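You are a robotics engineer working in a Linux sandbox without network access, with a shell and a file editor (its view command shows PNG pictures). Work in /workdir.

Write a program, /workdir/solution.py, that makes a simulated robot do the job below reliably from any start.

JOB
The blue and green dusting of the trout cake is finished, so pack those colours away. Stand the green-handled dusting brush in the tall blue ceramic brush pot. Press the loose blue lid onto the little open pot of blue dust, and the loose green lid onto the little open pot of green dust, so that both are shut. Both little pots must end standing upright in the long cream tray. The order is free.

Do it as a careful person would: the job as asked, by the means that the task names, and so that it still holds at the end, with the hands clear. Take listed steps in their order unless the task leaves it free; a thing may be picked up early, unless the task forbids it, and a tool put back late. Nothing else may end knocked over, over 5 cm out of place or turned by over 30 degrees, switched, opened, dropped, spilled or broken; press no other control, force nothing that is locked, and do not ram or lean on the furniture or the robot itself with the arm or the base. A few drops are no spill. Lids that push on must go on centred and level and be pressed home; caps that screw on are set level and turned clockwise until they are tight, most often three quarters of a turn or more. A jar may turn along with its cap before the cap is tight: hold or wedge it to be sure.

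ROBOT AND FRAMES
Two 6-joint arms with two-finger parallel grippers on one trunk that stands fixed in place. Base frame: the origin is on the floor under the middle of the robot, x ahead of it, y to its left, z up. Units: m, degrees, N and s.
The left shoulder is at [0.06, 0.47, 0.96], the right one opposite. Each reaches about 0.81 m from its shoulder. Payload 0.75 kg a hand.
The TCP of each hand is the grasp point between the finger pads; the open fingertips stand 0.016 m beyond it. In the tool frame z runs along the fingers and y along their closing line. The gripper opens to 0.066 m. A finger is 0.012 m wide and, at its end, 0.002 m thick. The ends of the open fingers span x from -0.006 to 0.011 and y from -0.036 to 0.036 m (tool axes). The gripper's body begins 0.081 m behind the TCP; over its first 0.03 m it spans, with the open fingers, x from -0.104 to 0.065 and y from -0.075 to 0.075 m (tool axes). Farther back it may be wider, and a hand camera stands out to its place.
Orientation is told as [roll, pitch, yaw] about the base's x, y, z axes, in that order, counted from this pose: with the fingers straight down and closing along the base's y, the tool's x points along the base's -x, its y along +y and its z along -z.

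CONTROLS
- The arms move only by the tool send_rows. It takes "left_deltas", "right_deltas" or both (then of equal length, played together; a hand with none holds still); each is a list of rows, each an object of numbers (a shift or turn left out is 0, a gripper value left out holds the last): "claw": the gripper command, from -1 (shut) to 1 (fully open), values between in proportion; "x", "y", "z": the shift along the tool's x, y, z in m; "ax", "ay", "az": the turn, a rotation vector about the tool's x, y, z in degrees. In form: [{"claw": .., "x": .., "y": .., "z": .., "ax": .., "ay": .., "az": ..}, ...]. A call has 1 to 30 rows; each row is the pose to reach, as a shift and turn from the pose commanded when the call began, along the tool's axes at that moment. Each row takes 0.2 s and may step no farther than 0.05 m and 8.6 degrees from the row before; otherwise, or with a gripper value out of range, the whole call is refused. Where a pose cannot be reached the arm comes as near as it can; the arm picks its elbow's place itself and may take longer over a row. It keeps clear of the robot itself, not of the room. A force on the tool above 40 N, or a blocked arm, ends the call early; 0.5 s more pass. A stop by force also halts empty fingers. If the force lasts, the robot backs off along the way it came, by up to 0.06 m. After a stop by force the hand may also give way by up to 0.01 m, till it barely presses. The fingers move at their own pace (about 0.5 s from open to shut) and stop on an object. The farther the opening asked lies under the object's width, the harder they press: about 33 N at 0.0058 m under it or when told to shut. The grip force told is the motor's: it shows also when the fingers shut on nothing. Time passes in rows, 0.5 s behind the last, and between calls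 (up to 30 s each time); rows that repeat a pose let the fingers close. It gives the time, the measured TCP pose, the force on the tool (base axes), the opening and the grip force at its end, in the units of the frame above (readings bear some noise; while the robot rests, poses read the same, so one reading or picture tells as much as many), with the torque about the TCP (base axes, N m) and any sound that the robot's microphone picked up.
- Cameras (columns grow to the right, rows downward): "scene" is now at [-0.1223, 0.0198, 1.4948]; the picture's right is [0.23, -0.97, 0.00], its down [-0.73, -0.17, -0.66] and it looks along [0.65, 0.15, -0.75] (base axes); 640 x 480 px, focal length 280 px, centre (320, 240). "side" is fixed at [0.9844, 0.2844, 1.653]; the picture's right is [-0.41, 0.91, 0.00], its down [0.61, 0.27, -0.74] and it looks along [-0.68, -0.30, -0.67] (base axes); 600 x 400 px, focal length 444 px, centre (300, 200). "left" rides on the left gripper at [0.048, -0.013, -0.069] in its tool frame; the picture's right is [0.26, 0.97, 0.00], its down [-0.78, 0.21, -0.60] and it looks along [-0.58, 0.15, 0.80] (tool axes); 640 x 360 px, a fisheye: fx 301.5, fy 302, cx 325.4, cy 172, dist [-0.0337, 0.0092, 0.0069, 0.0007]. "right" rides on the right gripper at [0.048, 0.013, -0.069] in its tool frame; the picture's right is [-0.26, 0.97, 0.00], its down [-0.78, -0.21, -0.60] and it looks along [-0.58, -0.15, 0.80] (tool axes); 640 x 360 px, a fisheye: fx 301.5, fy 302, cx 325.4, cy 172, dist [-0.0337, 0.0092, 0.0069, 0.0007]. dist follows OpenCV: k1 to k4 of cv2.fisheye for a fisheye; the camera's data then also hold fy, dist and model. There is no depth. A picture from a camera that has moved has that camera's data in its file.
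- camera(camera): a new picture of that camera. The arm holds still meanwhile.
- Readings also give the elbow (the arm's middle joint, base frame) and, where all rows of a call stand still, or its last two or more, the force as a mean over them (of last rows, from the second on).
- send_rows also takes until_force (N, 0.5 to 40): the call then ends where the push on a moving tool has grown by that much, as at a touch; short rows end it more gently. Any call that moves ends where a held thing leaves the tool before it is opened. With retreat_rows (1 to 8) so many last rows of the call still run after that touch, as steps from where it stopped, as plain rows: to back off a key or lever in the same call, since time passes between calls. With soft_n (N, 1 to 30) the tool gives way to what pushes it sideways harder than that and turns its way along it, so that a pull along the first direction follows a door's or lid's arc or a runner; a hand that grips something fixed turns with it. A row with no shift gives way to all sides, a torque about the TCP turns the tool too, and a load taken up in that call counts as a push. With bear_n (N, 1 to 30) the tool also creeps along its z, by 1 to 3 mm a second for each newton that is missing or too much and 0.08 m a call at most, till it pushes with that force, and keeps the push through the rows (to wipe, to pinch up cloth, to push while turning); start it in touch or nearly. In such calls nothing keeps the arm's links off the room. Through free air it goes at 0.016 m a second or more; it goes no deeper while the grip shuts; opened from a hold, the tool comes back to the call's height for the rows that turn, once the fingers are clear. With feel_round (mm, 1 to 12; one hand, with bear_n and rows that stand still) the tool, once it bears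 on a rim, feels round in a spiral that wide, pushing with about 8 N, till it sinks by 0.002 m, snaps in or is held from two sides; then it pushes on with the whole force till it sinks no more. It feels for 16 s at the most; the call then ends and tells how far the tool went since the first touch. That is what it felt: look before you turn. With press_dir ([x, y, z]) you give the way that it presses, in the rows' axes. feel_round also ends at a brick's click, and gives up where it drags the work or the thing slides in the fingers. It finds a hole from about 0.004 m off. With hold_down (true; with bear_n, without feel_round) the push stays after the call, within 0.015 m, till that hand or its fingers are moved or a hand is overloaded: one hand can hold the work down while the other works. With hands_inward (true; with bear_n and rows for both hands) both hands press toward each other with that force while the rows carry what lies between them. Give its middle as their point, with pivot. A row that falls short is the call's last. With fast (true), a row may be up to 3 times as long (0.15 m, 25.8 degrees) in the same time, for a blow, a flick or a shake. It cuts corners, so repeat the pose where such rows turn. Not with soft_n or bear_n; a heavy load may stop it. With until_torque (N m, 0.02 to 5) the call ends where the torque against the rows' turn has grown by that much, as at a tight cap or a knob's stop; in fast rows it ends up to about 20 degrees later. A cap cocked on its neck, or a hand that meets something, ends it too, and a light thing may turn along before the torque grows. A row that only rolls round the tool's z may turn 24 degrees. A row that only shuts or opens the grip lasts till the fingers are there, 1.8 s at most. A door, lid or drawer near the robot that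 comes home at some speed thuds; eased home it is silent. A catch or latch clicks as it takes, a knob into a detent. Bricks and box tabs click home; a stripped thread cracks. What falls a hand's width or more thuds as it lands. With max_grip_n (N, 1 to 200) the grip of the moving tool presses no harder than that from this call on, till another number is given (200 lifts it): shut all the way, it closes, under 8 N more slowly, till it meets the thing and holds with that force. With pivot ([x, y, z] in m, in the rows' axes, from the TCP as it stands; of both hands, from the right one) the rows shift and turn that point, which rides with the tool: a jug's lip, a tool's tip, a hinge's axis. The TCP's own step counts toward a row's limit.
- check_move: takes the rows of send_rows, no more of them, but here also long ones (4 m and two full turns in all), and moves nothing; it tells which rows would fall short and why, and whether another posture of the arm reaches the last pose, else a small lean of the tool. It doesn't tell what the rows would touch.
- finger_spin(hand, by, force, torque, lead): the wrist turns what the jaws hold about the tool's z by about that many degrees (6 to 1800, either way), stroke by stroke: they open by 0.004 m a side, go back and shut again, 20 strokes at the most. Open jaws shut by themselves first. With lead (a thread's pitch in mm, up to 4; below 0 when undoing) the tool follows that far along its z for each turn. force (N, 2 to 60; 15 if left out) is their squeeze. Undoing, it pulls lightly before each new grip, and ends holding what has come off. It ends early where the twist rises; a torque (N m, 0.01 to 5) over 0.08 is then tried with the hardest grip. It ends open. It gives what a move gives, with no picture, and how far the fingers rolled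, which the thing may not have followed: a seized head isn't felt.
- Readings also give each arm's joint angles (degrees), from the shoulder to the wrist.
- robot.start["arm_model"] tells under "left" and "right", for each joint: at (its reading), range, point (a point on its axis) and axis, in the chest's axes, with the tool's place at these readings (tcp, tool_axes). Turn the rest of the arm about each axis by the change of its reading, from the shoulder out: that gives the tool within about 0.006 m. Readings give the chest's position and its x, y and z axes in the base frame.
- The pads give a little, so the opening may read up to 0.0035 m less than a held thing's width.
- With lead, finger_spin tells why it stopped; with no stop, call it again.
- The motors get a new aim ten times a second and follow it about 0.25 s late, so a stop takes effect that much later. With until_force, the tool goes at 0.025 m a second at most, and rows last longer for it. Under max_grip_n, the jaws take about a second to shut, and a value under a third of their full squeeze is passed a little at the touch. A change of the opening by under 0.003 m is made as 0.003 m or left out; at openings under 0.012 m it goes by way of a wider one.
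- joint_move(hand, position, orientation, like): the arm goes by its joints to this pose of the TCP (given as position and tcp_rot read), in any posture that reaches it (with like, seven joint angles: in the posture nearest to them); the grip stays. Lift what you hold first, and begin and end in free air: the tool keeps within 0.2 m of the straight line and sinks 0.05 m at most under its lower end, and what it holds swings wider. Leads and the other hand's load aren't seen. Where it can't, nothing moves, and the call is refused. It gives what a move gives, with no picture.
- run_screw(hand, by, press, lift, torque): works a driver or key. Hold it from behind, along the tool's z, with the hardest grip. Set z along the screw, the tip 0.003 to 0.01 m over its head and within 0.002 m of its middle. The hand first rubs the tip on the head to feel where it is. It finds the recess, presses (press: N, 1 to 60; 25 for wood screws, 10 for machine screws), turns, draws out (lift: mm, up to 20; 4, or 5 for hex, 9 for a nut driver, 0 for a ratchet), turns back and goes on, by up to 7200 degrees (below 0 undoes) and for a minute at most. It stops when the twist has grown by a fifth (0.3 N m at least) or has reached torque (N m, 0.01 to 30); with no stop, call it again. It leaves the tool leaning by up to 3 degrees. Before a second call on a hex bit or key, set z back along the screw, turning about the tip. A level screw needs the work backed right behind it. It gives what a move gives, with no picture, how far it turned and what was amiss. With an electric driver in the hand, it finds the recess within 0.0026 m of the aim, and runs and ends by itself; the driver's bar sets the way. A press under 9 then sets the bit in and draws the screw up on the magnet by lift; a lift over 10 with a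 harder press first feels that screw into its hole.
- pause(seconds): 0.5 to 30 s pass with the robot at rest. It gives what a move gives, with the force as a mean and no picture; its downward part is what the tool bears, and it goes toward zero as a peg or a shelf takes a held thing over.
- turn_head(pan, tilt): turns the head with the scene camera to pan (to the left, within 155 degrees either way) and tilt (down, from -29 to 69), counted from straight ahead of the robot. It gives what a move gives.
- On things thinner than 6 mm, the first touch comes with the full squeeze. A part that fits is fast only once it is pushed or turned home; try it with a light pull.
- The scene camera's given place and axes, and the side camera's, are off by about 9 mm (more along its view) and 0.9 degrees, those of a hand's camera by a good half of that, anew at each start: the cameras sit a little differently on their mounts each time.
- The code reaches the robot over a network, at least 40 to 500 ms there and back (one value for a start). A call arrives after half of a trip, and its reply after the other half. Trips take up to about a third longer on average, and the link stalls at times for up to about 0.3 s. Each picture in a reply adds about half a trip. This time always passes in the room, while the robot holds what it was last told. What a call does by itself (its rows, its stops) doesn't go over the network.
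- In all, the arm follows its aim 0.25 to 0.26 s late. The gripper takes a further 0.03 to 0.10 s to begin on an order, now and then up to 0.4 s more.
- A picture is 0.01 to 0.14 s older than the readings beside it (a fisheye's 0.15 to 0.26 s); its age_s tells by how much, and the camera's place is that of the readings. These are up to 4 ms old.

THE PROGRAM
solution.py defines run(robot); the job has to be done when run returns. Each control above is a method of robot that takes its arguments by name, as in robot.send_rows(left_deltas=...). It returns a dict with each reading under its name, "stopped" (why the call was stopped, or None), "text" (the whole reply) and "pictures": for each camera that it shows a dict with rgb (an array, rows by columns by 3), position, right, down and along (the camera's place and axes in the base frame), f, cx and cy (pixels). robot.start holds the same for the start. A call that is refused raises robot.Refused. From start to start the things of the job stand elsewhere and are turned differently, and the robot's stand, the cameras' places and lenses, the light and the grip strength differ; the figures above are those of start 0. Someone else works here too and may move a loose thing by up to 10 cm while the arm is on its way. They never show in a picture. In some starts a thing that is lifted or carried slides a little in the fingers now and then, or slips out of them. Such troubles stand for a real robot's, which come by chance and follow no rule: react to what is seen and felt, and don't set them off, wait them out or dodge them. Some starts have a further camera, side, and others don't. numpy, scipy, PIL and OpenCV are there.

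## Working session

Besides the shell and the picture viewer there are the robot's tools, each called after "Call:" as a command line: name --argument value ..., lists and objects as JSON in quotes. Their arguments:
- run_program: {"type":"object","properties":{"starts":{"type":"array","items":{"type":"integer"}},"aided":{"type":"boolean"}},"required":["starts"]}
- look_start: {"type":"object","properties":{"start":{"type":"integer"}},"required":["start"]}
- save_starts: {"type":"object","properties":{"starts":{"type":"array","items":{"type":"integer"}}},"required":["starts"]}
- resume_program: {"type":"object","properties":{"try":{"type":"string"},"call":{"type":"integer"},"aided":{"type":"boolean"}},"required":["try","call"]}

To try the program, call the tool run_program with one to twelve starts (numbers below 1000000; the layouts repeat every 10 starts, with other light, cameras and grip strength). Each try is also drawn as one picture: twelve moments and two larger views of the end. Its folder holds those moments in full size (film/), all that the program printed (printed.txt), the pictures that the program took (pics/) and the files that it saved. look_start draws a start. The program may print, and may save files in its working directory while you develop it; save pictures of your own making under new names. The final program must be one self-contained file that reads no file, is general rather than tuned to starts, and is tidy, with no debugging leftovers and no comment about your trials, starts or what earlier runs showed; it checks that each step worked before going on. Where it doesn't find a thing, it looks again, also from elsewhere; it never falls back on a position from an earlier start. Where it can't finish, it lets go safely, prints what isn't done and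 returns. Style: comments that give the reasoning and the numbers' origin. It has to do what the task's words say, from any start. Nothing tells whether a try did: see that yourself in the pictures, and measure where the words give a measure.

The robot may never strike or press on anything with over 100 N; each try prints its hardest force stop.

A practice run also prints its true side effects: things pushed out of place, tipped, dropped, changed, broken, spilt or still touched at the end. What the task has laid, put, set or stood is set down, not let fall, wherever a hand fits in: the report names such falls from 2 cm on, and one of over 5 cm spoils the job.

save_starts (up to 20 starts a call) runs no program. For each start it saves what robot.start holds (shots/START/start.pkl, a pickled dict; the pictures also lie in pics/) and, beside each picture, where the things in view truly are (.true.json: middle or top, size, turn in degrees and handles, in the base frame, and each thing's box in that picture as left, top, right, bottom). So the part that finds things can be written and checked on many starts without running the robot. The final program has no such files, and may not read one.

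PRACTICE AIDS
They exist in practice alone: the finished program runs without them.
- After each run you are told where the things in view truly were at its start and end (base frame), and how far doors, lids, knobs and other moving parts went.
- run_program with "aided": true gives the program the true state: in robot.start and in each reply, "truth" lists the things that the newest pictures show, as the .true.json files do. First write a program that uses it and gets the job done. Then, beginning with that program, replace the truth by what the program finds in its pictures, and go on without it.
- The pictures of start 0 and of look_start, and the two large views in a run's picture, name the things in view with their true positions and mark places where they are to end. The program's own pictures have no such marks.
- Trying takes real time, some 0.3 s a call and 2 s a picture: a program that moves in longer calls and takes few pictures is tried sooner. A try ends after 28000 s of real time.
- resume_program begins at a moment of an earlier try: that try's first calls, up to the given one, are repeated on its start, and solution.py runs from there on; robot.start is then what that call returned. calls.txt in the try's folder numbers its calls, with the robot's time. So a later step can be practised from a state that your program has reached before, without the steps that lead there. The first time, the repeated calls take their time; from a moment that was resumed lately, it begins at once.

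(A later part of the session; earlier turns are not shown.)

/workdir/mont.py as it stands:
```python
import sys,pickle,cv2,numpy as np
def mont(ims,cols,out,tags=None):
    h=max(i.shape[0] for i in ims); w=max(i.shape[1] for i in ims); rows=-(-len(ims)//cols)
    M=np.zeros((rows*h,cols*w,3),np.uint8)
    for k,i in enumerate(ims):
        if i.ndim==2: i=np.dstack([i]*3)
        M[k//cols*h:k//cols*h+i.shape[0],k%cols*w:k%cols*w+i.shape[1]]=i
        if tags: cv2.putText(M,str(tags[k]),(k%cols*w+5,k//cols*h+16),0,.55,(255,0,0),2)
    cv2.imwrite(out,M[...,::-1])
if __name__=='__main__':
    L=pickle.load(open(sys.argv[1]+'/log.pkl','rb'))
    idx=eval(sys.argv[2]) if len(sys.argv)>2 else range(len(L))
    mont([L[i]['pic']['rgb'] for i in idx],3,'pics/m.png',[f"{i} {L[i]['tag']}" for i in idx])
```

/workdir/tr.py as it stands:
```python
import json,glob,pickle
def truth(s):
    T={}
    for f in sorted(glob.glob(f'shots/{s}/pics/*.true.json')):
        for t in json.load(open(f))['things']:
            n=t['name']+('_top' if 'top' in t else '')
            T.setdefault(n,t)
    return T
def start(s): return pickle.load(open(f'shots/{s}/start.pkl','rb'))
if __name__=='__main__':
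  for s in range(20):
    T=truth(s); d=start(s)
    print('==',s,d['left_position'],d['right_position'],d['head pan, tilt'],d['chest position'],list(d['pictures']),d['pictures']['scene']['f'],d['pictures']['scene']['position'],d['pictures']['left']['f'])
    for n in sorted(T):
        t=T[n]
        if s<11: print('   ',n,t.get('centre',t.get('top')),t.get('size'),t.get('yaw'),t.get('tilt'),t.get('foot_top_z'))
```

```bash
cd /workdir && cat src/g_job.py
```

```text
# ---------------------------------------------------------------------------- the job

AJAR = 0.041        # 3.5 mm of play on each side of a lid
POT_GRIP = 0.0215   # the fingertips' height over a shut pot's foot: 3 mm under its lid
BRUSH_GRIP = 0.125  # from the handle's tip: where the brush balances, and still 30 mm over the jar's rim
BRUSH_AJAR = 0.034
# Either way round, the fingers lean towards the handle's tip by so many degrees. They lean the other
# way once the brush stands, so the hand needs to lie level at neither end.
BRUSH_HOLDS = list(itertools.product((1, -1), (0, 10, 20, 30, 38)))
TRIES = 3


class Packer(Bench):
    """The steps of the job. Each looks first, checks its result, and raises Trouble if that is wrong."""

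    taken_from = None  # the pose in which the hand took what it holds
    held = None        # the foot of a held lid or pot, from the fingertips in tool axes
    width = None       # of the held thing
    jar_from_head = None  # where the head's camera last saw the jar
    brush_done = False

    # Choosing grasps

    def best_pose(self, tip, lean, thing, usual=None):
        """The best axes for an open hand round a thing, and their merit; -1 if there is no room or reach.

        The merit is the clearance, up to an ample 10 mm, less 1 mm for each 20 degrees that the
        hand is turned from the arm's line, or for each 5 degrees from a usual yaw.
        """
        facing, asides = self.arm.towards(tip), np.arange(-70, 71, 10)
        usual, strictness = (facing, 5e-5) if usual is None else (usual, 2e-4)
        poses = [(tip, hand_axes(usual + aside, lean)) for aside in asides]
        rooms = self.clearance(poses, AJAR, [thing]).clip(None, 0.01)
        merits, hover = rooms - strictness * abs(asides), tip + UP * 0.025 + heading(facing) * 0.004
        for best in np.argsort(-merits):
            if rooms[best] > -0.003 and self.arm.solve(hover, poses[best][1]) is not None:
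                return merits[best], poses[best][1]
        return -1, None

    def plan_carries(self, thing, source, targets, usual_yaw=None):
        """For each target: a merit, and axes at both ends that differ only in yaw, so that the load stays level.

        The worse end counts most, and 15 degrees of lean cost as much as 1 mm of room.
        """
        starts = [(lean, *self.best_pose(source, lean, thing, usual_yaw)) for lean in range(10, 59, 4)]
        plans = []
        for target in targets:
            plan = -1, None, None
            for lean, start, at_source in starts:
                if 0.8 * start + 0.002 - lean / 15000 > max(plan[0], -0.5):  # else no end could make it the best
                    end, at_target = self.best_pose(target, lean, thing)
                    merit = 0.8 * min(start, end) + 0.2 * max(start, end) - lean / 15000
                    if at_target is not None and merit > plan[0]:
                        plan = merit, at_source, at_target
            plans.append(plan)
        if all(plan[0] == -1 for plan in plans):
            raise OutOfReach(f"the {self.arm.side} hand has no room or reach for {thing}")
        return plans

    # Taking and putting

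    def take(self, thing, axes, height):
        """Grip a small thing with the fingertips at a height over its foot, and lift it a little."""
        arm = self.arm
        arm.grip(AJAR)
        self.travel(thing.foot + UP * (thing.height + 0.02), poised(axes))
        foot, _, share = thing.fit([arm.look()], thing.foot, 0.005, 0.0002)
        print('take', thing, mm(foot - thing.foot), round(share, 2), 'view', len(_LOG) - 1) #dev
        if share < 0.3 or apart(foot, thing.foot) > 0.0045:
            raise Trouble(f"{thing} is not where it was")
        (arm.descend if height else arm.touch_down)(thing.foot + UP * height, axes)
        say(arm, 'down', thing.foot) #dev
        self.close_on(thing, 2 * LID_RADIUS)
        foot, _, share = thing.fit([arm.look()], thing.foot, 0.005, 0.0002)
        self.held = (foot - arm.tip) @ arm.axes
        print('held', mm(self.held), round(share, 2), 'view', len(_LOG) - 1) #dev
        self.load = self.held + ring(8) * thing.radius @ arm.axes
        thing.seen = False
        arm.move(arm.tip + UP * 0.015, arm.axes, 0.005)

    def close_on(self, thing, width):
        self.arm.grip(0)
        say(self.arm, 'grip', self.arm.tip) #dev
        self.taken_from, self.width = (self.arm.tip, self.arm.axes), width
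        self.check_grip(thing)

    def check_grip(self, thing):
        # The pads give, so the opening reads up to 3.5 mm less than the thing's width.
        if abs(self.arm.opening + 0.002 - self.width) > 0.004:
            raise Trouble(f"{thing} is not between the fingers")

    def see_held(self, thing, views):
        """Measure anew how a small thing sits in the fingers, since it may slide."""
        arm = self.arm
        self.check_grip(thing)
        views = [arm.carried(view) for view in views]
        foot, axis, share = thing.fit(views, arm.tip + arm.axes @ self.held, 0.004, 0.0003, 0.05)
        self.held = (foot - arm.tip) @ arm.axes
        print('held', mm(self.held), axis.round(3), round(share, 2), 'view', views[0].n) #dev
        return share

    def let_go(self, away):
        self.arm.grip(AJAR)
        self.taken_from, self.load = None, np.zeros((0, 3))
        self.arm.move(self.arm.tip + away, self.arm.axes, 0.006)

    def recover(self):
        """After trouble: put back what the hand still holds, and get clear."""
        arm = self.arm
        try:
            if self.taken_from and arm.opening > 0.003:
                tip, axes = self.taken_from
                if np.linalg.norm(arm.tip - tip) > 0.005:
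                    self.travel(tip + UP * 0.02, axes)
                    arm.descend(tip, axes)
                self.let_go(UP * 0.02)
        except Trouble as trouble:
            print(f"While putting back: {trouble}.")
            arm.grip(AJAR)
        self.taken_from, self.load = None, np.zeros((0, 3))
        arm.rise_to(self.top + 0.15)
        arm.set_aim()
        arm.grip(OPEN)

    # Lids

    def behind_lid(self, view):
        """The picture without the part that the held lid covers."""
        view = copy.copy(view)
        view.clear = view.clear.copy()
        rim = self.arm.tip + self.arm.axes @ self.held + ring(24) * (LID_RADIUS + 0.0012)
        pixels = view.project(np.r_[rim, rim + UP * LID_HEIGHT])
        cv2.fillConvexPoly(view.clear, cv2.convexHull(np.round(pixels).astype(np.int32)), 0)
        return view

    def plan_lid(self, lid, pot):
        # The trout lies along the middle of its board, so there fingers that close that way stay off its fins.
        facing, along = self.arm.towards(lid.foot), abs((lid.foot - self.board.top) @ self.board.axes[:, 0])
        usual_yaw = facing + wrapped(self.board.yaw + 90 - facing, 180) if along < 0.13 else None
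        return self.plan_carries(lid, lid.foot + UP * 0.004, [pot.foot + UP * SHUT_LID], usual_yaw)[0][1:]

    def shut(self, colour):
        arm, lid, pot = self.arm, self.lids[colour], self.pots[colour]
        arm.grip(OPEN)
        self.locate(pot)
        self.locate(lid)
        at_lid, at_pot = self.plan_lid(lid, pot)
        self.take(lid, at_lid, 0)
        arm.snapped = False
        # A held lid seems 0.7 mm nearer than it is. After three misses, feel round that aim.
        nudges = (np.r_[np.zeros((3, 3)), ring(4) * 0.0012] + [0.0007, 0, 0]) @ turn(UP, 180 - arm.towards(pot.foot))
        if not any(self.seat(lid, pot, at_pot, nudge) for nudge in nudges):
            raise Trouble(f"{lid} would not go on")
        pot.become("shut pot")
        self.taken_from = arm.tip, arm.axes
        self.let_go(UP * 0.025)

    def seat(self, lid, pot, axes, nudge):
        """Lower the lid; within 1.3 mm of the middle it drops over the rim. Tells whether it then snapped home."""
        arm = self.arm
        step = self.on_surface(pot.foot)[2] - self.on_surface(lid.foot)[2]
        # The lid hides what lies straight ahead of the camera, so look past it on both sides.
        views, past = [], []
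        for side in (1, -1) if (arm.tip - pot.foot) @ axes[:, 1] > 0 else (-1, 1):
            aside = at_height(axes @ [-0.003, 0.045 * side, -0.042], 0.04)
            self.travel(self.clear_over(pot.foot + aside, axes, 0.006), axes)
            views.append(arm.look())
            past.append(self.behind_lid(views[-1]))
        self.see_held(lid, views)
        if not self.sight(pot, past, pot.foot, lid.foot[2] + step):
            raise Trouble(f"{pot} is not where it was")
        self.travel(pot.foot + UP * 0.046 - axes @ self.held + nudge, poised(axes))
        foot, _, share = pot.fit([self.behind_lid(arm.look())], pot.foot, 0.003, 0.0002)
        print('over', mm((foot - pot.foot) @ turn(UP, arm.towards(foot))), round(share, 2), 'view', len(_LOG) - 1) #dev
        if share < 0.35:
            raise Trouble(f"{pot} is not where it was")
        seated = pot.foot + UP * SHUT_LID - axes @ self.held
        arm.descend(seated + nudge, axes, 0.0002)
        say(arm, 'seat', seated); tsay(arm, pot.colour) #dev
        arm.push(arm.joints, 4)
        say(arm, f'push rise {mm(arm.tip[2] - self.taken_from[0][2])}', seated); tsay(arm, pot.colour) #dev
        self.check_grip(lid)
        # The hand rose by the pot's height if the lid lies on the rim, by 2.4 mm less if it has dropped.
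        rise = arm.tip[2] - self.taken_from[0][2] - step
        if rise < POT_HEIGHT - 0.0012:
            self.press()
        if not arm.snapped:
            arm.move(arm.tip + UP * 0.014, axes, 0.005)
        return arm.snapped

    def press(self):
        """Press ever harder, up to a little over the 25 N that a push fit may take, until it snaps."""
        joints = self.arm.joints.copy()
        for newtons in (8, 14, 20, 25, 30):
            if not self.arm.snapped:
                self.arm.push(joints, newtons)
                say(self.arm, f'press {newtons}', self.arm.true_pose(joints)[0]) #dev
        self.arm.push(joints, 2)

    # Into the tray

    def plan_stow(self, pot):
        """The pot's place in the tray, and the hand's axes at the pot and there."""
        places, rooms = self.tray_floor()
        plans = self.plan_carries(pot, pot.foot + UP * POT_GRIP, places + UP * POT_GRIP)
        merits = np.minimum([plan[0] for plan in plans], rooms - 0.005) + 0.03 * rooms
        other, = (other for other in self.pots.values() if other is not pot)
        # The second pot needs a gap for a finger beside the first, and a place that is as good.
        feet, their_merits = (other.foot[None], 1) if self.in_tray(other) else (places, merits.clip(-0.02))
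        gaps = apart(places[:, None], feet) - 2 * LID_RADIUS
        pairs = np.minimum(np.minimum(merits[:, None], their_merits), gaps - 0.007) - 0.1 * (gaps < 0.004)
        best = (pairs.max(1) + 0.2 * merits).argmax()
        if self.in_tray(other) and gaps[best, 0] < 0.004:
            raise OutOfReach(f"the {self.arm.side} hand reaches no free place in the tray")
        print('plan', mm(places[best]), mm([plans[best][0], rooms[best]]), [round(np.degrees(np.arccos(-plans[best][1][2, 2])))]) #dev
        return places[best], *plans[best][1:]

    def in_tray(self, pot):
        return self.tray and pot.seen and self.tray.beside(pot.foot) < -POT_RADIUS and pot.foot[2] < self.tray.top[2]

    def inspect_tray(self):
        """Look where the tray is now, and whether the pots that stood in it still do."""
        stowed = [pot for pot in self.pots.values() if self.in_tray(pot)]
        views = self.locate_tray()
        for pot in stowed:
            if self.spot_small(pot, views, pot.foot, 0.008)[1] < 0.35:
                self.locate(pot)

    def stow(self, colour):
        arm, pot = self.arm, self.pots[colour]
        arm.grip(OPEN)
        self.inspect_tray()
        self.locate(pot)
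        if self.in_tray(pot):
            return
        place, at_pot, at_tray = self.plan_stow(pot)
        self.take(pot, at_pot, POT_GRIP)
        pot.foot = place
        self.travel(pot.foot + UP * 0.025 - at_tray @ self.held, poised(at_tray))
        self.check_grip(pot)
        arm.touch_down(pot.foot - at_tray @ self.held, at_tray)
        say(arm, 'set', pot.foot - at_tray @ self.held); tsay(arm, pot.colour) #dev
        self.let_go(UP * 0.025)
        arm.grip(OPEN)
        self.locate(pot)
        if not self.in_tray(pot):
            raise Trouble(f"{pot} is not in the tray")

    # The brush

    def locate_brush(self, views):
        near = self.jar.top
        for half in (0.1, 0.2, 0.35):
            end, yaw, score = find_brush(views, at_height(near, self.top + HANDLE_HEIGHT), 0.4, [self.board, self.jar])
            print('brush', mm(end), yaw, round(score, 2)) #dev
            if score > 0.4:
                near = end + heading(yaw) * BRUSH_LENGTH / 2
            views = self.overview(at_height(near, self.top), half)
            end, yaw, score = find_brush(views, at_height(near, self.top + HANDLE_HEIGHT), 0.22, [self.board, self.jar])
            print('brush', mm(end), yaw, round(score, 2), 'view', views[0].n) #dev
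            if score > 0.6:
                return end, yaw
        raise Trouble("the brush was not found")

    def plan_brush(self, grip, bristles, holds=BRUSH_HOLDS):
        """The hold, the axes with the brush lying and standing, and the fingertips' places over the jar and in it.

        The brush goes in slanting across the jar, as it will come to rest.
        """
        arm, plans = self.arm, []
        floor = self.jar.top + UP * (JAR_FLOOR - JAR_HEIGHT)
        for (way, lean), slant, yaw in itertools.product(holds, (12, 20), range(0, 360, 15)):
            grasp, standing = hand_axes(bristles + 90 + 90 * way, way * lean), hand_axes(yaw, way * (lean + slant - 90))
            shaft = standing @ grasp.T @ heading(bristles)
            over = self.jar.top + UP * 0.015 + shaft * BRUSH_GRIP
            inside = floor + shaft * BRUSH_GRIP - at_height(shaft, 0) * JAR_HEIGHT / 2
            poses = [(grip + UP * 0.03, grasp), (over, standing), (inside, standing), (grip, grasp)]
            joints = list(itertools.takewhile(lambda angles: angles is not None, (arm.solve(*pose) for pose in poses)))
            if len(joints) == len(poses):
                room = self.clearance(poses[:3], BRUSH_AJAR).clip(None, 0.015).sum()
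                merit = room + 0.005 * way - 0.002 * abs(joints[1] - joints[0]).max() - 3e-4 * abs(lean - 30)
                plans.append((merit, (way, lean), grasp, standing, over, inside))
        if not plans:
            raise OutOfReach(f"the {arm.side} arm can't reach from the brush to its pot")
        print('plan brush', max(plans, key=lambda plan: plan[0])[:2]) #dev
        return max(plans, key=lambda plan: plan[0])[1:]

    def jar_has_moved(self):
        """The fingers hide the jar, so the head watches it. Its camera's errors cancel in a difference."""
        before, now = self.jar_from_head, self.spot_jar([head_view(self.arm.robot)], 0.15)
        if now is None or (before is not None and apart(before, now) < 0.018):
            return False
        self.jar_from_head = now
        if before is not None:
            self.jar.top = self.jar.top + now - before
        return before is not None

    def brush_in_jar(self, views):
        """Whether a green streak shows in the jar's mouth."""
        grid = square_grid(self.jar.top, 0.06, 0.001)
        areas = []
        for view in views:
            green = ndimage.white_tophat(tint(sample(view.log, view.project(grid)), "green"), 21)
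            areas.append(((green > 0.15) & view.sees(grid) & (self.jar.beside(grid) < 0)).sum())
        print('in jar', areas, 'view', views[0].n) #dev
        return sorted(areas)[-2] > 40

    def stand_brush(self):
        arm = self.arm
        arm.grip(OPEN)
        views = self.locate_jar()
        self.brush_up = self.brush_done = self.brush_in_jar(views)
        if self.brush_done:
            return
        self.withdraw()
        self.jar_from_head = self.spot_jar([head_view(arm.robot)], 0.06)
        end, bristles = self.locate_brush(views + self.survey_views)
        grip = at_height(end, self.top) + heading(bristles) * BRUSH_GRIP
        hold, grasp, *_ = self.plan_brush(grip, bristles)
        arm.grip(BRUSH_AJAR)
        self.travel(grip + UP * 0.03, grasp)
        if self.jar_has_moved() or not handle_shows(arm.look(), end, bristles):
            raise Trouble("the brush or its pot is not where it was")
        arm.touch_down(grip, grasp)
        say(arm, 'down', grip) #dev
        self.close_on("the brush", 0.009)
        self.load = (end + heading(bristles) * np.linspace(0, BRUSH_LENGTH, 12)[:, None] - arm.tip) @ arm.axes
        arm.move(grip + UP * 0.02, grasp, 0.005)
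        for _ in range(TRIES):
            self.check_grip("the brush")
            *_, standing, over, inside = self.plan_brush(grip, bristles, [hold])
            self.travel(over, standing)
            if not self.jar_has_moved():
                break
        self.check_grip("the brush")
        arm.look(); bsay(arm) #dev
        arm.move(inside, standing, 0.008, learn=False)
        say(arm, 'in', inside); bsay(arm) #dev
        self.let_go(-standing[:, 2] * 0.06)
        self.brush_up = True
        self.brush_done = self.brush_in_jar(self.locate_jar())
        if not self.brush_done:
            raise Trouble("the brush is not in its pot")

    # The whole job

    def to_do(self):
        """The steps that are left, by name, with their arguments."""
        steps = {}
        for colour in ("green", "blue"):
            if self.pots[colour].kind == "open pot":
                steps[f"shut the {colour} pot and put it in the tray"] = self.shut, colour
            elif not self.in_tray(self.pots[colour]):
                steps[f"put the {colour} pot in the tray"] = self.stow, colour
        if not self.brush_done:  # last, since the standing brush would be in the way
            steps["stand the brush in its pot"] = self.stand_brush,
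        return steps

    def attempt(self, step, *arguments):
        """Do a step, or get clear if it fails. Tells whether it was within this arm's reach."""
        print('==', step.__name__, *arguments, self.arm.reply['time']) #dev
        try:
            step(*arguments)
        except Trouble as trouble:
            print(f"Trouble: {trouble}.")
            self.recover()
            return not isinstance(trouble, OutOfReach)
        return True

    def work(self):
        """Try each step up to TRIES times. Someone may move things, so the last act is a look at the tray."""
        tries, inspected = collections.Counter(), False
        while True:
            steps = [(name, step) for name, step in self.to_do().items() if tries[name] < TRIES]
            if not steps and inspected:
                return
            name, step = steps[0] if steps else ("inspect", (self.inspect_tray,))
            tries[name] += 1 if self.attempt(*step) else 2
            inspected = not steps


def park(arm):
    """Draw the hand back to its shoulder; first up, over anything that stands on the worktop."""
    arm.set_aim()
    arm.rise_to(TOP_GUESS + BRUSH_LENGTH + 0.04)
    arm.move(arm.shoulder + PARKED, hand_axes(0, 0), 0.035)


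def glance(robot, tilt):
    """Roughly where the little pots and the brush pot are, from the head's camera."""
    views = []
    for pan in (0, 35, -35):
        robot.turn_head(pan=pan, tilt=tilt)
        views.append(head_view(robot))
    reach = square_grid(np.array([0.0, 0.0, TOP_GUESS]), 1.1, 0.006).reshape(-1, 3)
    reach = reach[abs(reach[:, 0] - 0.53) < 0.3]
    jar, q = search(jar_scores, views, None, reach)
    print('head jar', mm(jar), round(q, 2)) #dev
    reach = reach[apart(reach, jar) > 0.12] + UP * BOARD_HEIGHT
    blue, q = search(pot_scores, views, "blue", reach)
    print('head blue', mm(blue), round(q, 2)) #dev
    green, q = search(pot_scores, views, "green", reach[apart(reach, blue) < 0.2])
    print('head green', mm(green), round(q, 2)) #dev
    robot.turn_head(pan=float(bearing(blue + jar)), tilt=45)
    return (blue + green) / 2, jar


def run(robot):
    """The nearer arm does the job. What is left goes to the other one, or to the same one calibrated anew."""
    packer = None
    for tilt in (45, 55, 35):
        try:
            readings = robot.pause(seconds=0.5)
            arms = [Arm(robot, side, readings) for side in ("left", "right")]
            for arm in arms:
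                park(arm)
            if packer is None:
                spot, jar = glance(robot, tilt)
            arm, other = sorted(arms, key=lambda arm: apart(spot, arm.shoulder))
            if packer and packer.arm.side == arm.side and apart(spot, other.shoulder) < REACH:
                arm = other
            packer = Packer(arm, spot, jar, packer)
            packer.work()
            packer.withdraw()
        except (Trouble, robot.Refused) as trouble:
            print(f"Trouble: {trouble}.")
        if packer and not packer.to_do():
            print("Both pots are shut and stand in the tray; the brush stands in its pot.")
            return
    print("Not done: " + "; ".join(packer.to_do() if packer else ["the whole job, since its things were not found"]) + ".")
```

```bash
cd /workdir && cat src/c_calib.py src/d_small.py
```

```text
# ---------------------------------------------------------------------------- calibration

# The three straight edges in a finger's outline, measured in the hand cameras' pictures: from, to
# (mm in the tool frame, y counted from half the opening), samples, and the side where the room is.
FINGER_EDGES = [((-2.36, 0.0, 16.3), (-22.65, 5.64, -40.0), 24, 1),
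                ((-2.36, 0.0, 16.3), (7.54, 0.0, 16.25), 6, -1),
                ((7.54, 1.93, 16.25), (13.78, 15.65, -15.0), 16, -1)]


def finger_outline(opening):
    """Points on both fingers' edges, points a little farther along, and the room's side."""
    points, ahead, sides = [], [], []
    for finger in (-1, 1):
        for start, end, count, side in FINGER_EDGES:
            start, end = ((np.array(p) / 1000 + [0, opening / 2, 0]) * [1, finger, 1] for p in (start, end))
            along = unit(end - start)
            points.append(np.linspace(start + along * 0.002, end - along * 0.002, count))
            ahead.append(points[-1] + along * 0.0005)
            sides.append(np.full(count, -side * finger))
    return np.concatenate(points), np.concatenate(ahead), np.concatenate(sides)


def finger_pixels(arm, view, mount):
    """The fingers' outline in a picture, with normals that point into the room."""
    points, ahead, sides = finger_outline(view.opening)
    view.axes, view.place = arm.camera_on_tool(mount)
    pixels = view.project(points)
    return pixels, unit(view.project(ahead) - pixels)[:, ::-1] * [1, -1] * sides[:, None]


def mask_fingers(arm, view):
    """Mark the wedge that each finger hides, and the corners outside the lens's circle."""
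    height, width = view.clear.shape
    view.clear[:] = 1
    for outline in finger_pixels(arm, view, arm.mount)[0].reshape(2, -1, 2):
        pad, end, back = np.split(outline, np.cumsum([edge[2] for edge in FINGER_EDGES[:2]]))
        side = -width if back[-1, 0] < end[0, 0] else 2 * width
        foot = pad[-1] + unit(pad[-1] - pad[0]) * height
        # The knuckle stands out by up to 25 px over the end of the finger's back.
        wedge = np.r_[[foot], pad[::-1], end, back, [back[-1] - [0, 25], [side, back[-1, 1] - 25], [side, foot[1]]]]
        cv2.fillPoly(view.clear, [np.round(wedge).astype(np.int32)], 0)
    rows, columns = np.ogrid[:height, :width]
    view.clear[np.hypot(columns - view.middle[0], rows - view.middle[1]) > 318] = 0
    view.clear = cv2.erode(view.clear, np.ones((7, 7), np.uint8))


def calibrate_mount(arm, views):
    """Find how the camera sits on the hand from where it sees the fingers."""
    greys = [np.exp(view.log).mean(2) for view in views]
    span = np.arange(-21, 21.1, 1.5) / 1000  # the mount is off by some 5 mm, most along the view
    shifts = np.stack(np.meshgrid(span, span, span), -1).reshape(-1, 3)
    # In the mean of the pictures of the open hand, the room is evenly light and the fingers stay dark.
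    mean = cv2.GaussianBlur(np.mean([grey for view, grey in zip(views, greys) if view.opening > 0.06], 0), (0, 0), 2)
    _, normals = finger_pixels(arm, views[-1], np.zeros(6))
    pixels = views[-1].project(finger_outline(views[-1].opening)[0] - shifts[:, None])
    contrast = (sample(mean, pixels + 3 * normals) - sample(mean, pixels - 3 * normals)).sum(1)
    mount = np.r_[shifts[contrast.argmax()] * 1000, 0, 0, 0]

    def misses(mount, found):
        out = [mount / [5, 5, 5, 0.4, 0.4, 0.4]]
        for view, (edges, rise) in zip(views, found):
            pixels, normals = finger_pixels(arm, view, mount)
            out.append(tamed(((pixels - edges) * normals).sum(1)[rise > 25] / (reach / 5)))
        return np.concatenate(out)

    for reach in (12, 8, 4, 2):
        found = [rising_edges(grey, *finger_pixels(arm, view, mount), reach) for view, grey in zip(views, greys)]
        mount = least_squares(misses, mount, args=(found,), max_nfev=12).x
    arm.mount = mount


def matched_rays(views):
    """Features that two pictures share: the pictures' numbers and the rays in each camera."""
    sift = cv2.SIFT_create(1500, contrastThreshold=0.012)
    features, pairs, rays = [], [], []
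    for number, view in enumerate(views):
        keys, looks = sift.detectAndCompute(cv2.cvtColor(view.rgb, cv2.COLOR_RGB2GRAY), view.clear.astype(np.uint8))
        if len(keys) < 10:
            continue
        looks = np.sqrt(looks / looks.sum(1, keepdims=True))
        own = view.own_rays(np.array([key.pt for key in keys]) - 0.25)  # SIFT's upsampling adds 0.25 px
        for other, other_looks, other_rays in features:
            unlike = 1 - looks @ other_looks.T
            best, two = unlike.argmin(1), np.partition(unlike, 1, axis=1)
            sure = (two[:, 0] < 0.6 * two[:, 1]) & (unlike.argmin(0)[best] == np.arange(len(best)))
            pairs += [(number, other)] * sure.sum()
            rays += list(zip(own[sure], other_rays[best[sure]]))
        features.append((number, looks, own))
    return np.array(pairs), np.array(rays)


def crossings(cameras, rays, focal):
    """How far (px) pairs of rays miss each other; the height where they meet, and its error per px."""
    a, b = np.einsum("npij,npj->pni", cameras[..., :3], rays)
    base, normal = cameras[:, 1, :, 3] - cameras[:, 0, :, 3], np.cross(a, b)
    across_a, across_b = np.cross(base, a), np.cross(base, b)
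    miss = (across_a * b).sum(1) / np.sqrt((across_a ** 2 + across_b ** 2).sum(1) + 1e-12)
    sine = np.linalg.norm(normal, axis=1) + 1e-9
    depth = (across_b * normal).sum(1) / sine ** 2
    return np.array([miss * focal, cameras[:, 0, 2, 3] + depth * a[:, 2], abs(depth) / sine / focal + 1e-6])


# Sigmas of the six joints' errors and of the hand's two tilts: the lasting part, and the play from
# pose to pose. The waist's offset only turns the whole scene, so each arm keeps to what it saw itself.
OFFSET_SIGMAS = np.radians([0, 0.7, 0.7, 3, 3, 3, 0.2, 0.2])
PLAY_SIGMAS = np.radians([0.04, 0.06, 0.06, 0.1, 0.1, 0.1, 0, 0])


def calibrate_joints(arm, views):
    """Find the joints' offsets, and return the worktop's height.

    With the right offsets the rays to a feature meet, and the worktop's speckles lie level.
    """
    pairs, rays = matched_rays(views)
    if len(pairs) < 100:
        raise Trouble("the hand's pictures have too little in common to calibrate the arm")
    count, focal = len(views), views[0].focal[0]
    # From the unknowns (in sigmas; the last one is the worktop's height) to each picture's eight errors.
    spread = np.c_[np.tile(np.diag(OFFSET_SIGMAS), (count, 1)), np.diag(np.tile(PLAY_SIGMAS, count)),
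                   np.zeros(8 * count)].reshape(count, 8, -1)

    def cameras(errors):
        poses = []
        for view, arm.offsets in zip(views, errors):
            arm.locate(view)
            poses.append(np.c_[view.axes, view.place])
        return np.array(poses)[pairs]

    x = np.zeros(spread.shape[2])
    prior = np.diag(np.r_[np.ones(len(x) - 1), 1e-6])
    for sigma in (20, 10, 5, 3, 2, 1, 0.7, 0.6, 0.5, 0.4, 0.4, 0.4):  # px; Gauss-Newton, ever stricter on outliers
        base = cameras(spread @ x)
        miss, height, error = now = crossings(base, rays, focal)
        slopes = np.zeros((2, len(pairs), count, 8))
        for joint in range(8):
            nudged = cameras(spread @ x + 1e-6 * np.eye(8)[joint])
            for end in (0, 1):
                mixed = base.copy()
                mixed[:, end] = nudged[:, end]
                slopes[:, np.arange(len(pairs)), pairs[:, end], joint] = (crossings(mixed, rays, focal) - now)[:2] / 1e-6
        slopes = slopes.reshape(2, len(pairs), -1) @ spread.reshape(8 * count, -1)
        slopes[1, :, -1] = -1
        on_top = (abs(miss) < 1.5) & (error < 0.01) & (abs(height - TOP_GUESS) < 0.04) & (sigma < 1)
        if sigma == 0.7:
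            if on_top.sum() < 20:
                raise Trouble("the worktop was not found in the hand's pictures")
            counts, levels = np.histogram(height[on_top], 20)
            x[-1] = levels[counts.argmax():][:2].mean()
        on_top &= abs(height - x[-1]) < 0.008 * sigma + error
        misses = np.r_[miss, ((height - x[-1]) / error)[on_top]] / sigma
        slopes = np.r_[slopes[0], (slopes[1] / error[:, None])[on_top]] / sigma
        weighted = slopes.T / (1 + misses ** 2 / 4) ** 2
        x -= np.linalg.solve(weighted @ slopes + prior, weighted @ misses + prior @ x)
    cameras(spread @ x)
    arm.offsets = OFFSET_SIGMAS * x[:8]
    return x[-1]

# ---------------------------------------------------------------------------- lids and little pots

BOARD_HEIGHT = 0.048                     # the cake board's top, on its turntable, over the worktop
LID_RADIUS, LID_HEIGHT = 0.017, 0.0052
DISC_RADIUS, DISC_HEIGHT = 0.0119, 0.0025  # the coloured disc in the clear lid
POT_RADIUS, POT_HEIGHT = 0.0155, 0.0285
DUST_HEIGHT = 0.011
SHUT_LID = 0.0248                        # a shut lid's lower edge over the pot's foot
BLUENESS = {"blue": 1, "green": -1}      # the green is an olive, so it lacks blue; board and cake do not


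def tint(log, colour):
    return BLUENESS[colour] * (log[..., 2] - log[..., 1])


def lid_scores(view, colour, feet):
    """How well (0 to 1) a lid's disc over each foot point is set off from its rim, in shade and in tint."""
    spokes, centres = ring(16), feet + UP * DISC_HEIGHT
    inner, outer = (sample(view.log, view.project(centres[..., None, :] + spokes * (DISC_RADIUS + d)))
                    for d in (-0.0016, 0.0016))
    shade = np.clip((outer - inner).mean(-1) / 0.12, -1, 1).mean(-1)
    hue = np.clip(tint(inner - outer, colour) / 0.07, -1, 1).mean(-1)
    return np.minimum(shade, hue).clip(0) * view.sees(centres)


def pot_scores(view, colour, feet):
    """How much (0 to 1) dark dust of this colour stands out over each foot point."""
    dust = np.r_[ring(6) * 0.008, [[0, 0, 0]], ring(4) * 0.007 - UP * 0.007] + UP * DUST_HEIGHT
    inside = sample(view.log, view.project(feet[..., None, :] + dust))
    around = np.median(sample(view.log, view.project(feet[..., None, :] + ring(8) * 0.026 + UP * 0.008)), -2)
    dark = np.clip((around.mean(-1)[..., None] - inside.mean(-1) - 0.3) / 0.6, 0, 1).mean(-1)
    hue = np.clip(tint(inside, colour) / 0.3, -1, 1).mean(-1)
    return np.sqrt(dark * hue.clip(0)) * view.sees(feet + UP * DUST_HEIGHT)


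def shut_pot_scores(view, colour, feet):
    return (pot_scores(view, colour, feet) + lid_scores(view, colour, feet + UP * SHUT_LID)) / 2


def rate(scores, views, colour, places):
    """Each place's score in the views that show it best: glare or a finger spoils some."""
    return np.sort([scores(view, colour, places) for view in views], axis=0)[len(views) // 3:][-3:].mean(0)


def search(scores, views, colour, grid):
    """The best of these places, and its score."""
    places = grid.reshape(-1, 3)
    total = rate(scores, views, colour, places)
    return places[total.argmax()], total.max()


def arc(radius, height, first, last, count):
    return np.c_[np.full(count, radius), np.full(count, height), np.linspace(first, last, count)]


# Edges where a round thing is darker than what lies outside it, measured in close-ups:
# rows of radius, height over its foot, and degrees round from the side that faces the camera.
LID_OUTLINE = np.r_[arc(DISC_RADIUS, 0.00176, -85, 85, 18), arc(DISC_RADIUS, 0.00334, 95, 265, 18),
                    arc(0.01626, 0.00035, -80, 80, 16), arc(0.01626, 0.00464, 100, 260, 16)]
POT_OUTLINE = np.r_[np.linspace([0.01355, 0.004, -90], [0.01397, 0.018, -90], 10),
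                    np.linspace([0.01355, 0.004, 90], [0.01397, 0.018, 90], 10), arc(0.0134, 0.0002, -55, 55, 14),
                    arc(0.01207, 0.00147, -45, 45, 12), arc(POT_RADIUS, 0.02785, 90, 270, 16)]
SHUT_POT_OUTLINE = np.r_[POT_OUTLINE[POT_OUTLINE[:, 1] < 0.015], LID_OUTLINE + [0, SHUT_LID, 0]]


def outline_points(view, outline, foot, axes=np.eye(3), wider=0.0):
    camera, angle, radius = (view.place - foot) @ axes, np.radians(outline[:, 2]), outline[:, 0] + wider
    # From near by, the flanks lie less than a quarter turn round.
    angle += np.radians(bearing(camera)) - np.sin(angle) * np.arcsin(POT_RADIUS / max(apart(camera, 0), 0.025))
    return foot + np.c_[radius * np.cos(angle), radius * np.sin(angle), outline[:, 1]] @ axes.T


def outline_pixels(view, outline, foot, axes=np.eye(3)):
    pixels = view.project(outline_points(view, outline, foot, axes))
    return pixels, unit(view.project(outline_points(view, outline, foot, axes, 0.0005)) - pixels)


def fit_outline(views, outline, colour, foot, leeway=0.005, height=0.0007, tilt=0.001):
    """Fit a round thing near foot to its edges. Returns foot, axis and the share of edges that agree.

    leeway is how far to search sideways; height (m) and tilt (radians) are the sigmas of those.
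    """
    greys = [view.log.mean(2) - tint(view.log, colour) for view in views]  # tint tells it from its shadow
    rises = np.arange(-round(2000 * height), round(2000 * height) + 1) / 1000
    shifts = (square_grid(np.zeros(3), leeway, 0.0007)[..., None, :] + rises[:, None] * UP).reshape(-1, 1, 3)
    contrast = 0
    for view, grey in zip(views, greys):
        _, normals = outline_pixels(view, outline, foot)
        pixels = view.project(outline_points(view, outline, foot) + shifts)
        rise = sample(grey, pixels + 1.5 * normals) - sample(grey, pixels - 1.5 * normals)
        contrast += (np.arcsinh(rise / 0.05) * sample(view.clear, pixels, cv2.BORDER_CONSTANT)).sum(1)

    def pose(x):
        return foot + x[:3] / 1000, Rot.from_rotvec([x[3], x[4], 0]).as_matrix()

    def off_edge(x, found):
        return np.concatenate([((view.project(outline_points(view, outline, *pose(x))) - edges) * normals).sum(1)[good]
                               for view, (edges, normals, good) in zip(views, found)])

    def misses(x, found, sigma):
        # Neighbouring points share their errors, so each counts for a third.
        return np.r_[tamed(off_edge(x, found) / sigma) / 3, x / [20, 20, height * 1000, tilt, tilt]]

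    x = np.r_[shifts[contrast.argmax(), 0] * 1000, 0, 0]
    for reach in (2, 1.5):
        found, in_sight = [], 0
        for view, grey in zip(views, greys):
            pixels, normals = outline_pixels(view, outline, *pose(x))
            edges, rise = rising_edges(grey, pixels, normals, reach)
            seen = view.sees(outline_points(view, outline, *pose(x)))
            found.append((edges, normals, seen & (rise > 0.04)))
            in_sight += seen.sum()
        x = least_squares(misses, x, args=(found, reach / 2.5), x_scale=[1, 1, 1, 0.05, 0.05], max_nfev=15).x
    return pose(x)[0], pose(x)[1][:, 2], (abs(off_edge(x, found)) < 1).sum() / max(in_sight, 30)
```

```bash
cd /workdir && cat src/e_big.py dev.py off.py
```

```text
# ---------------------------------------------------------------------------- board, tray, brush and its pot

# Lengths, widths and heights (m) of the things, as measured.
BOARD_SIZE = (0.508, 0.378)
TRAY_SIZE, TRAY_HEIGHT, TRAY_FLOOR = (0.215, 0.115), 0.014, 0.003
JAR_RADIUS, JAR_HEIGHT, JAR_FLOOR = 0.035, 0.105, 0.009  # "jar" is the tall brush pot
BRUSH_LENGTH, HANDLE_LENGTH, HANDLE_HEIGHT = 0.205, 0.125, 0.005


class Block:
    """A level rectangle, grown by radius, that fills the room from the worktop up to its top."""

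    def __init__(self, top, yaw=0.0, size=(0.0, 0.0), radius=0.0):
        self.top, self.yaw, self.half, self.radius = top, yaw, np.array(size) / 2, radius
        self.axes = turn(UP, yaw)

    def beside(self, points):
        """How far outside its outline points lie, seen from above; negative inside."""
        out = abs((points - self.top) @ self.axes[:, :2]) - self.half
        return np.linalg.norm(out.clip(0), axis=-1) + out.max(-1).clip(None, 0) - self.radius

    def distance(self, points):
        beside, above = self.beside(points), points[..., 2] - self.top[2]
        return np.hypot(beside.clip(0), above.clip(0)) + np.maximum(beside, above).clip(None, 0)

    def hides(self, view, points):
        rays = view.place - points
        rays = rays * (self.top[2] - points[..., 2:]) / rays[..., 2:]
        return np.any([self.beside(points + rays * share) < 0.006 for share in np.linspace(0, 1, 5)], axis=0)


def level_map(feature, views, grid, blocks=()):
    """The mean of a feature over the views that see each grid point; and whether any does."""
    total, count = 0, 0
    for view in views:
        seen = view.sees(grid)
        for block in blocks:
            seen &= ~block.hides(view, grid)
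        seen = ndimage.binary_erosion(seen, iterations=2)
        if seen.any():
            total = total + feature(sample(view.log, view.project(grid)), seen) * seen[..., None]
            count = count + seen[..., None]
    if not np.any(count):
        raise Trouble("no picture shows the place")
    return np.dstack([total / np.maximum(count, 1), count > 0]).astype(np.float32)


def best_match(field, grid, stamp, reach, yaws, allowed=True):
    """Slide and turn a stamp (a function of its own x and y) over a map: best middle, yaw and score."""
    offsets = square_grid(np.zeros(3), reach, grid[1, 0, 0] - grid[0, 0, 0])
    field = np.pad(field, [(len(offsets) // 2,) * 2] * 2 + [(0, 0)])

    def match(yaw):
        scores = cv2.matchTemplate(field, stamp(offsets @ turn(UP, yaw)).astype(np.float32), cv2.TM_CCORR)
        scores = scores * allowed
        return scores.max(), yaw, scores.argmax()

    _, rough, _ = max(map(match, yaws))
    score, yaw, cell = max(map(match, rough + np.linspace(-0.75, 0.75, 7) * (yaws[1] - yaws[0])))
    return grid.reshape(-1, 3)[cell], yaw, score


def find_rectangle(views, grid, size, walled=False, blocks=(), yaws=np.arange(0, 180, 2), allowed=True):
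    """A pale rectangle on the beige worktop, at the grid's height, and how well (0 to 1) it shows."""
    shape, step = Block(np.zeros(3), size=size), grid[1, 0, 0] - grid[0, 0, 0]

    def edges_paleness_grooves(log, seen):
        blue = cv2.GaussianBlur(log[..., 2], (0, 0), 0.6)
        slope = np.dstack(np.gradient(blue))
        slope /= np.maximum(np.linalg.norm(slope, axis=2, keepdims=True), 0.06 if walled else 0.15)
        pale = (blue - np.percentile(blue[seen], 40)) / 0.25 - 0.4  # most of what is seen is worktop
        groove = ndimage.black_tophat(log.mean(2), 5) / 0.08 - 0.3
        return np.dstack([slope, pale.clip(0, 1), groove.clip(0, 1)])

    def stamp(points):
        # Hidden parts don't count; parts in sight that lack their edge count against. The tray is
        # told from a paper's corner by being pale inside only, and by the shade on its walls.
        beside = shape.beside(points)
        bands = np.clip(1 - abs(beside) / step, 0, 1), beside < -0.02, abs(beside - 0.015) < 0.007, abs(beside) < 0.014
        line, inside, outside, wall = (band / band.sum() for band in bands)
        return np.dstack([unit(-np.dstack(np.gradient(beside))) * line[..., None], walled * (0.6 * inside - outside),
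                          walled * 2 * wall, -0.1 * line - walled * (0.6 * inside + 0.5 * line)])

    field = level_map(edges_paleness_grooves, views, grid, blocks)
    middle, yaw, score = best_match(field, grid, stamp, np.hypot(*size) / 2 + 0.022, yaws, allowed)
    return Block(middle, yaw, size), score


def jar_scores(view, _, feet):
    """How much (0 to 1) the upper half of a cylinder over each foot point is bluer than what is round it.

    Both flanks and the far rim must show. Differences are used, since a colour cast can turn its blue grey.
    """
    away = unit((feet - view.place) * [1, 1, 0])[..., None, None, :]
    angles = np.radians([[-100] * 4, [-45, -15, 15, 45], [100] * 4])[..., None]
    flank = [0.06, 0.075, 0.09, 0.1]
    middles = feet[..., None, None, :] + UP * np.array([flank, [JAR_HEIGHT - 0.001] * 4, flank])[..., None]
    spokes = JAR_RADIUS * (away * np.cos(angles) + np.cross(UP, away) * np.sin(angles))
    core, inside, outside = (sample(view.log, view.project(middles + spokes * share)) for share in (0.3, 0.84, 1.12))
    edge = np.clip((inside - outside) @ [-1, 0, 1] / 0.3, 0, 1).mean(-1).min(-1)
    hue = np.clip(tint(core - outside, "blue") / 0.08, 0, 1).mean((-1, -2))  # the trout is teal, not blue
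    return edge * hue * view.sees(feet + UP * 0.08)


def greenness(log):
    return log[..., 1] - (log[..., 0] + log[..., 2]) / 2


def handle_shows(view, end, bristles):
    """Whether the brush's green handle lies there and ends at its ferrule: within 4 mm sideways, 15 mm along."""
    along = HANDLE_LENGTH + np.linspace(-0.033, 0.027, 21)
    across = heading(bristles + 90) * np.linspace(-0.012, 0.012, 13)[:, None]
    green = greenness(sample(view.log, view.project(end + heading(bristles) * along[:, None, None] + across)))
    shows = green[:, 5:8].max(1) - np.minimum(green[:, 0], green[:, -1]) > 0.15
    print('handle', shows.astype(int)) #dev
    return (shows == (along < HANDLE_LENGTH - 0.001)).mean() > 0.75


def find_brush(views, centre, half, blocks=()):
    """The lying brush: its handle's tip, the heading of its bristles, and how well (0 to 1) it shows."""
    step = 0.002

    def ridges(log, _):
        # Top hats keep only what is thinner than 25 and 45 mm: the green handle, the brown bristles.
        green = ndimage.white_tophat(greenness(log), 13)
        dark = ndimage.black_tophat(log[..., 1], 23)
        return np.dstack([np.clip(green / 0.15 - 0.3, 0, 1), np.clip(dark / 0.4 - 0.4, 0, 1)])

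    def stamp(points):
        along, across = points[..., 0] + BRUSH_LENGTH / 2, abs(points[..., 1])

        def patch(first, last, width):
            inside = (along > first) & (along < last) & (across < width / 2)
            return inside / inside.sum()

        green = 0.7 * patch(0, HANDLE_LENGTH, 0.006) - 0.2 * patch(HANDLE_LENGTH, 0.16, 0.006)
        return np.dstack([green, 0.3 * patch(0.178, 0.203, 0.014), 0 * along])

    grid = square_grid(centre, half, step)
    middle, yaw, score = best_match(level_map(ridges, views, grid, blocks), grid, stamp,
                                    BRUSH_LENGTH / 2 + step, np.arange(0, 360, 4))
    return middle - heading(yaw) * BRUSH_LENGTH / 2, yaw, score



# ---- dev only
import pickle as _pk
_LOG=[]; TAG=['']
_look=Arm.look
def _look2(s):
    o=s.robot.camera(camera=s.side); pic=o['pictures'][s.side]
    class P:
        def camera(_,camera): return o
    r=s.robot; s.robot=P(); v=_look(s); s.robot=r
    import sys; f=sys._getframe(1)
    _LOG.append(dict(tag=TAG[0] or f.f_back.f_code.co_name+'.'+f.f_code.co_name,side=s.side,pic=pic,joints=s.joints,opening=s.opening,offsets=s.offsets.copy(),mount=s.mount.copy(),truth=o.get('truth'),time=s.reply['time'])); v.n=len(_LOG)-1; v.truth=things(o) if o.get('truth') else None
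    return v
Arm.look=_look2
def things(o):
    T={}
    for t in o['truth'] if isinstance(o['truth'],list) else o['truth']['things']: T[t['name']+('_top' if 'top' in t else '')]=t
    return T
def extra(o): return [l for l in o['text'].split('\n') if not l.startswith(('time:','left','right','chest','head'))]
def mm(x): return (np.asarray(x)*1e3).round(1).tolist()
def say(a,t,ref=0): print(t,'t',a.reply['time'],mm((a.tip-ref)@turn(UP,a.towards(a.tip))),'D',np.degrees(a.aim-a.joints).round(1).tolist(),'F',a.force.round(0).tolist(),'w',a.opening,a.reply[a.side+'_finger_force'],*extra(a.reply))
def tsay(a,c):
    if not a.reply.get('truth'): return
    T=things(a.reply); l=T.get(c+' pot lid',{}); p=T.get(c+' dust pot',{})
    if l and p: print('     TRUE lid-pot',mm((np.array(l['centre'])-p['centre'])@turn(UP,a.towards(a.tip))),l.get('tilt'),'pot',p.get('centre'),p.get('tilt'),T.get('wooden turntable',{}).get('now'))
def bsay(a):
    print('     q',np.degrees(a.joints).round())
    if not a.reply.get('truth'): return
    T=things(a.reply); print('     TRUE',T.get('dusting brush'),T.get('brush pot',{}).get('centre'))
def head_view(robot):
    o=robot.camera(camera='scene'); _LOG.append(dict(tag='head',side='scene',pic=o['pictures']['scene'],truth=o.get('truth'))); v=View(o['pictures']['scene']); v.n=len(_LOG)-1; return v
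_out=open('dev.txt','w'); _print=print
def print(*a):
    _print(*a,file=_out,flush=True)
    if str(a[0])[:1].isupper(): _print(*a)
_run=run
def run(robot):
    try: _run(robot)
    finally: _pk.dump((_LOG,{k:v for k,v in robot.start.items() if k!='pictures'}),open('log.pkl','wb'))
import glob,pickle,time,sys
exec(''.join(open(f).read() for f in sorted(glob.glob('/workdir/src/*.py'))))
from mont import mont
from tr import truth,start
np.set_printoptions(precision=4,suppress=True,linewidth=200)
class Fake:
    def __init__(s,st): s.start=st
    def camera(s,camera): return {'pictures':{camera:s.pic}}
def old(s,side,idx):
    r=Fake(start(s)); a=Arm(r,side); L=pickle.load(open(f'runs/004_start{s}/log.pkl','rb')); V=[]
    for i in idx:
        l=L[i]; a.read({side+'_joint angles':l['q'],side+'_position':l['p'],side+'_tcp_rot':Rot.from_matrix(l['R']@FINGERS_DOWN).as_euler('xyz',degrees=True),side+'_gripper_width':l['w'],side+'_force':[0,0,0]}); r.pic=l['pic']; V.append(a.look())
    return a,V
def ortho(v,c,half,step):
    G=square_grid(c,half,step)[::-1,::-1]; return sample(v.rgb,v.project(G))*v.sees(G)[...,None]
def poly(im,uv,col,s=1,closed=True):
    cv2.polylines(im,[np.round(((uv+.5)*s-.5)*16).astype(np.int32)],closed,col,1,cv2.LINE_AA,4)
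def dots(im,uv,col,s=1,r=1):
    for u in np.reshape(uv,(-1,2)): cv2.circle(im,tuple(int(x) for x in np.clip(np.round((u+.5)*s-.5),-9,9999)),r,col,-1)
def crop(v,X,half=60,s=4,draw=()):
    c=np.round(v.project(X)).astype(int); im=cv2.warpAffine(v.rgb,np.float32([[s,0,(half-c[0])*s+(s-1)/2],[0,s,(half-c[1])*s+(s-1)/2]]),(int(2*half*s),)*2,flags=cv2.INTER_CUBIC)
    for P,col in draw: dots(im,v.project(P)-c+half,col,s)
    return np.ascontiguousarray(im[::-1,::-1])
def load(d):
    L,st=pickle.load(open(d+'/log.pkl','rb')); r=Fake(st); arms={s:Arm(r,s,st) for s in('left','right')}; V=[]
    for n,l in enumerate(L):
        if l['side'] in arms:
            a=arms[l['side']]; last=[k for k in L if k['side']==l['side']][-1]; a.offsets=np.r_[last['offsets'],0,0][:8]; a.mount=last['mount']; a.flange=last.get('flange',np.zeros(6)); a.joints=l['joints']; a.opening=l['opening']; r.pic=l['pic']; v=a.look(); v.arm=a; v.tip=a.tip; v.tool=a.axes
        else: v=View(l['pic'])
        v.tag=l['tag']; v.n=n; v.side=l['side']; v.time=l.get('time'); v.truth=l.get('truth'); V.append(v)
    return V
def lastrun(s=None): return sorted(glob.glob('/workdir/runs/*_start'+('*' if s is None else str(s))))[-1]
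S10=[10,1,12,3,14,15,6,7,8,9]
def sv(s):
    d=f'/workdir/runs/015_start{s}'; V=load(d); return V[0],V[3:],float(open(d+'/printed.txt').read().split()[1])
def alltruth(V):
    T={}
    for v in V:
        for t in (v.truth if isinstance(v.truth,list) else v.truth['things']): T.setdefault(t['name'],t)
    return T
def mm(x): return (np.asarray(x)*1e3).round(1).tolist()
def corners(b): return b.top+np.array([[1,1,0],[1,-1,0],[-1,-1,0],[-1,1,0]])*np.r_[b.half,0]@b.axes.T
import os
def sv(s):
    d=f'/workdir/runs/015_start{s}'; V=load(d); a=V[3].arm
    if not os.path.exists(d+'/cal.pkl'):
        H=V[1:12]; calibrate_mount(a,H[:3]+H[4::2]); top=calibrate_joints(a,H[2:]); pickle.dump((a.mount,a.offsets,a.flange,top),open(d+'/cal.pkl','wb'))
    a.mount,a.offsets,a.flange,top=pickle.load(open(d+'/cal.pkl','rb'))
    for v in V[3:]: v.clear[:]=1; mask_fingers(a,v); a.locate(v)
    return V[0],V[3:],top
```

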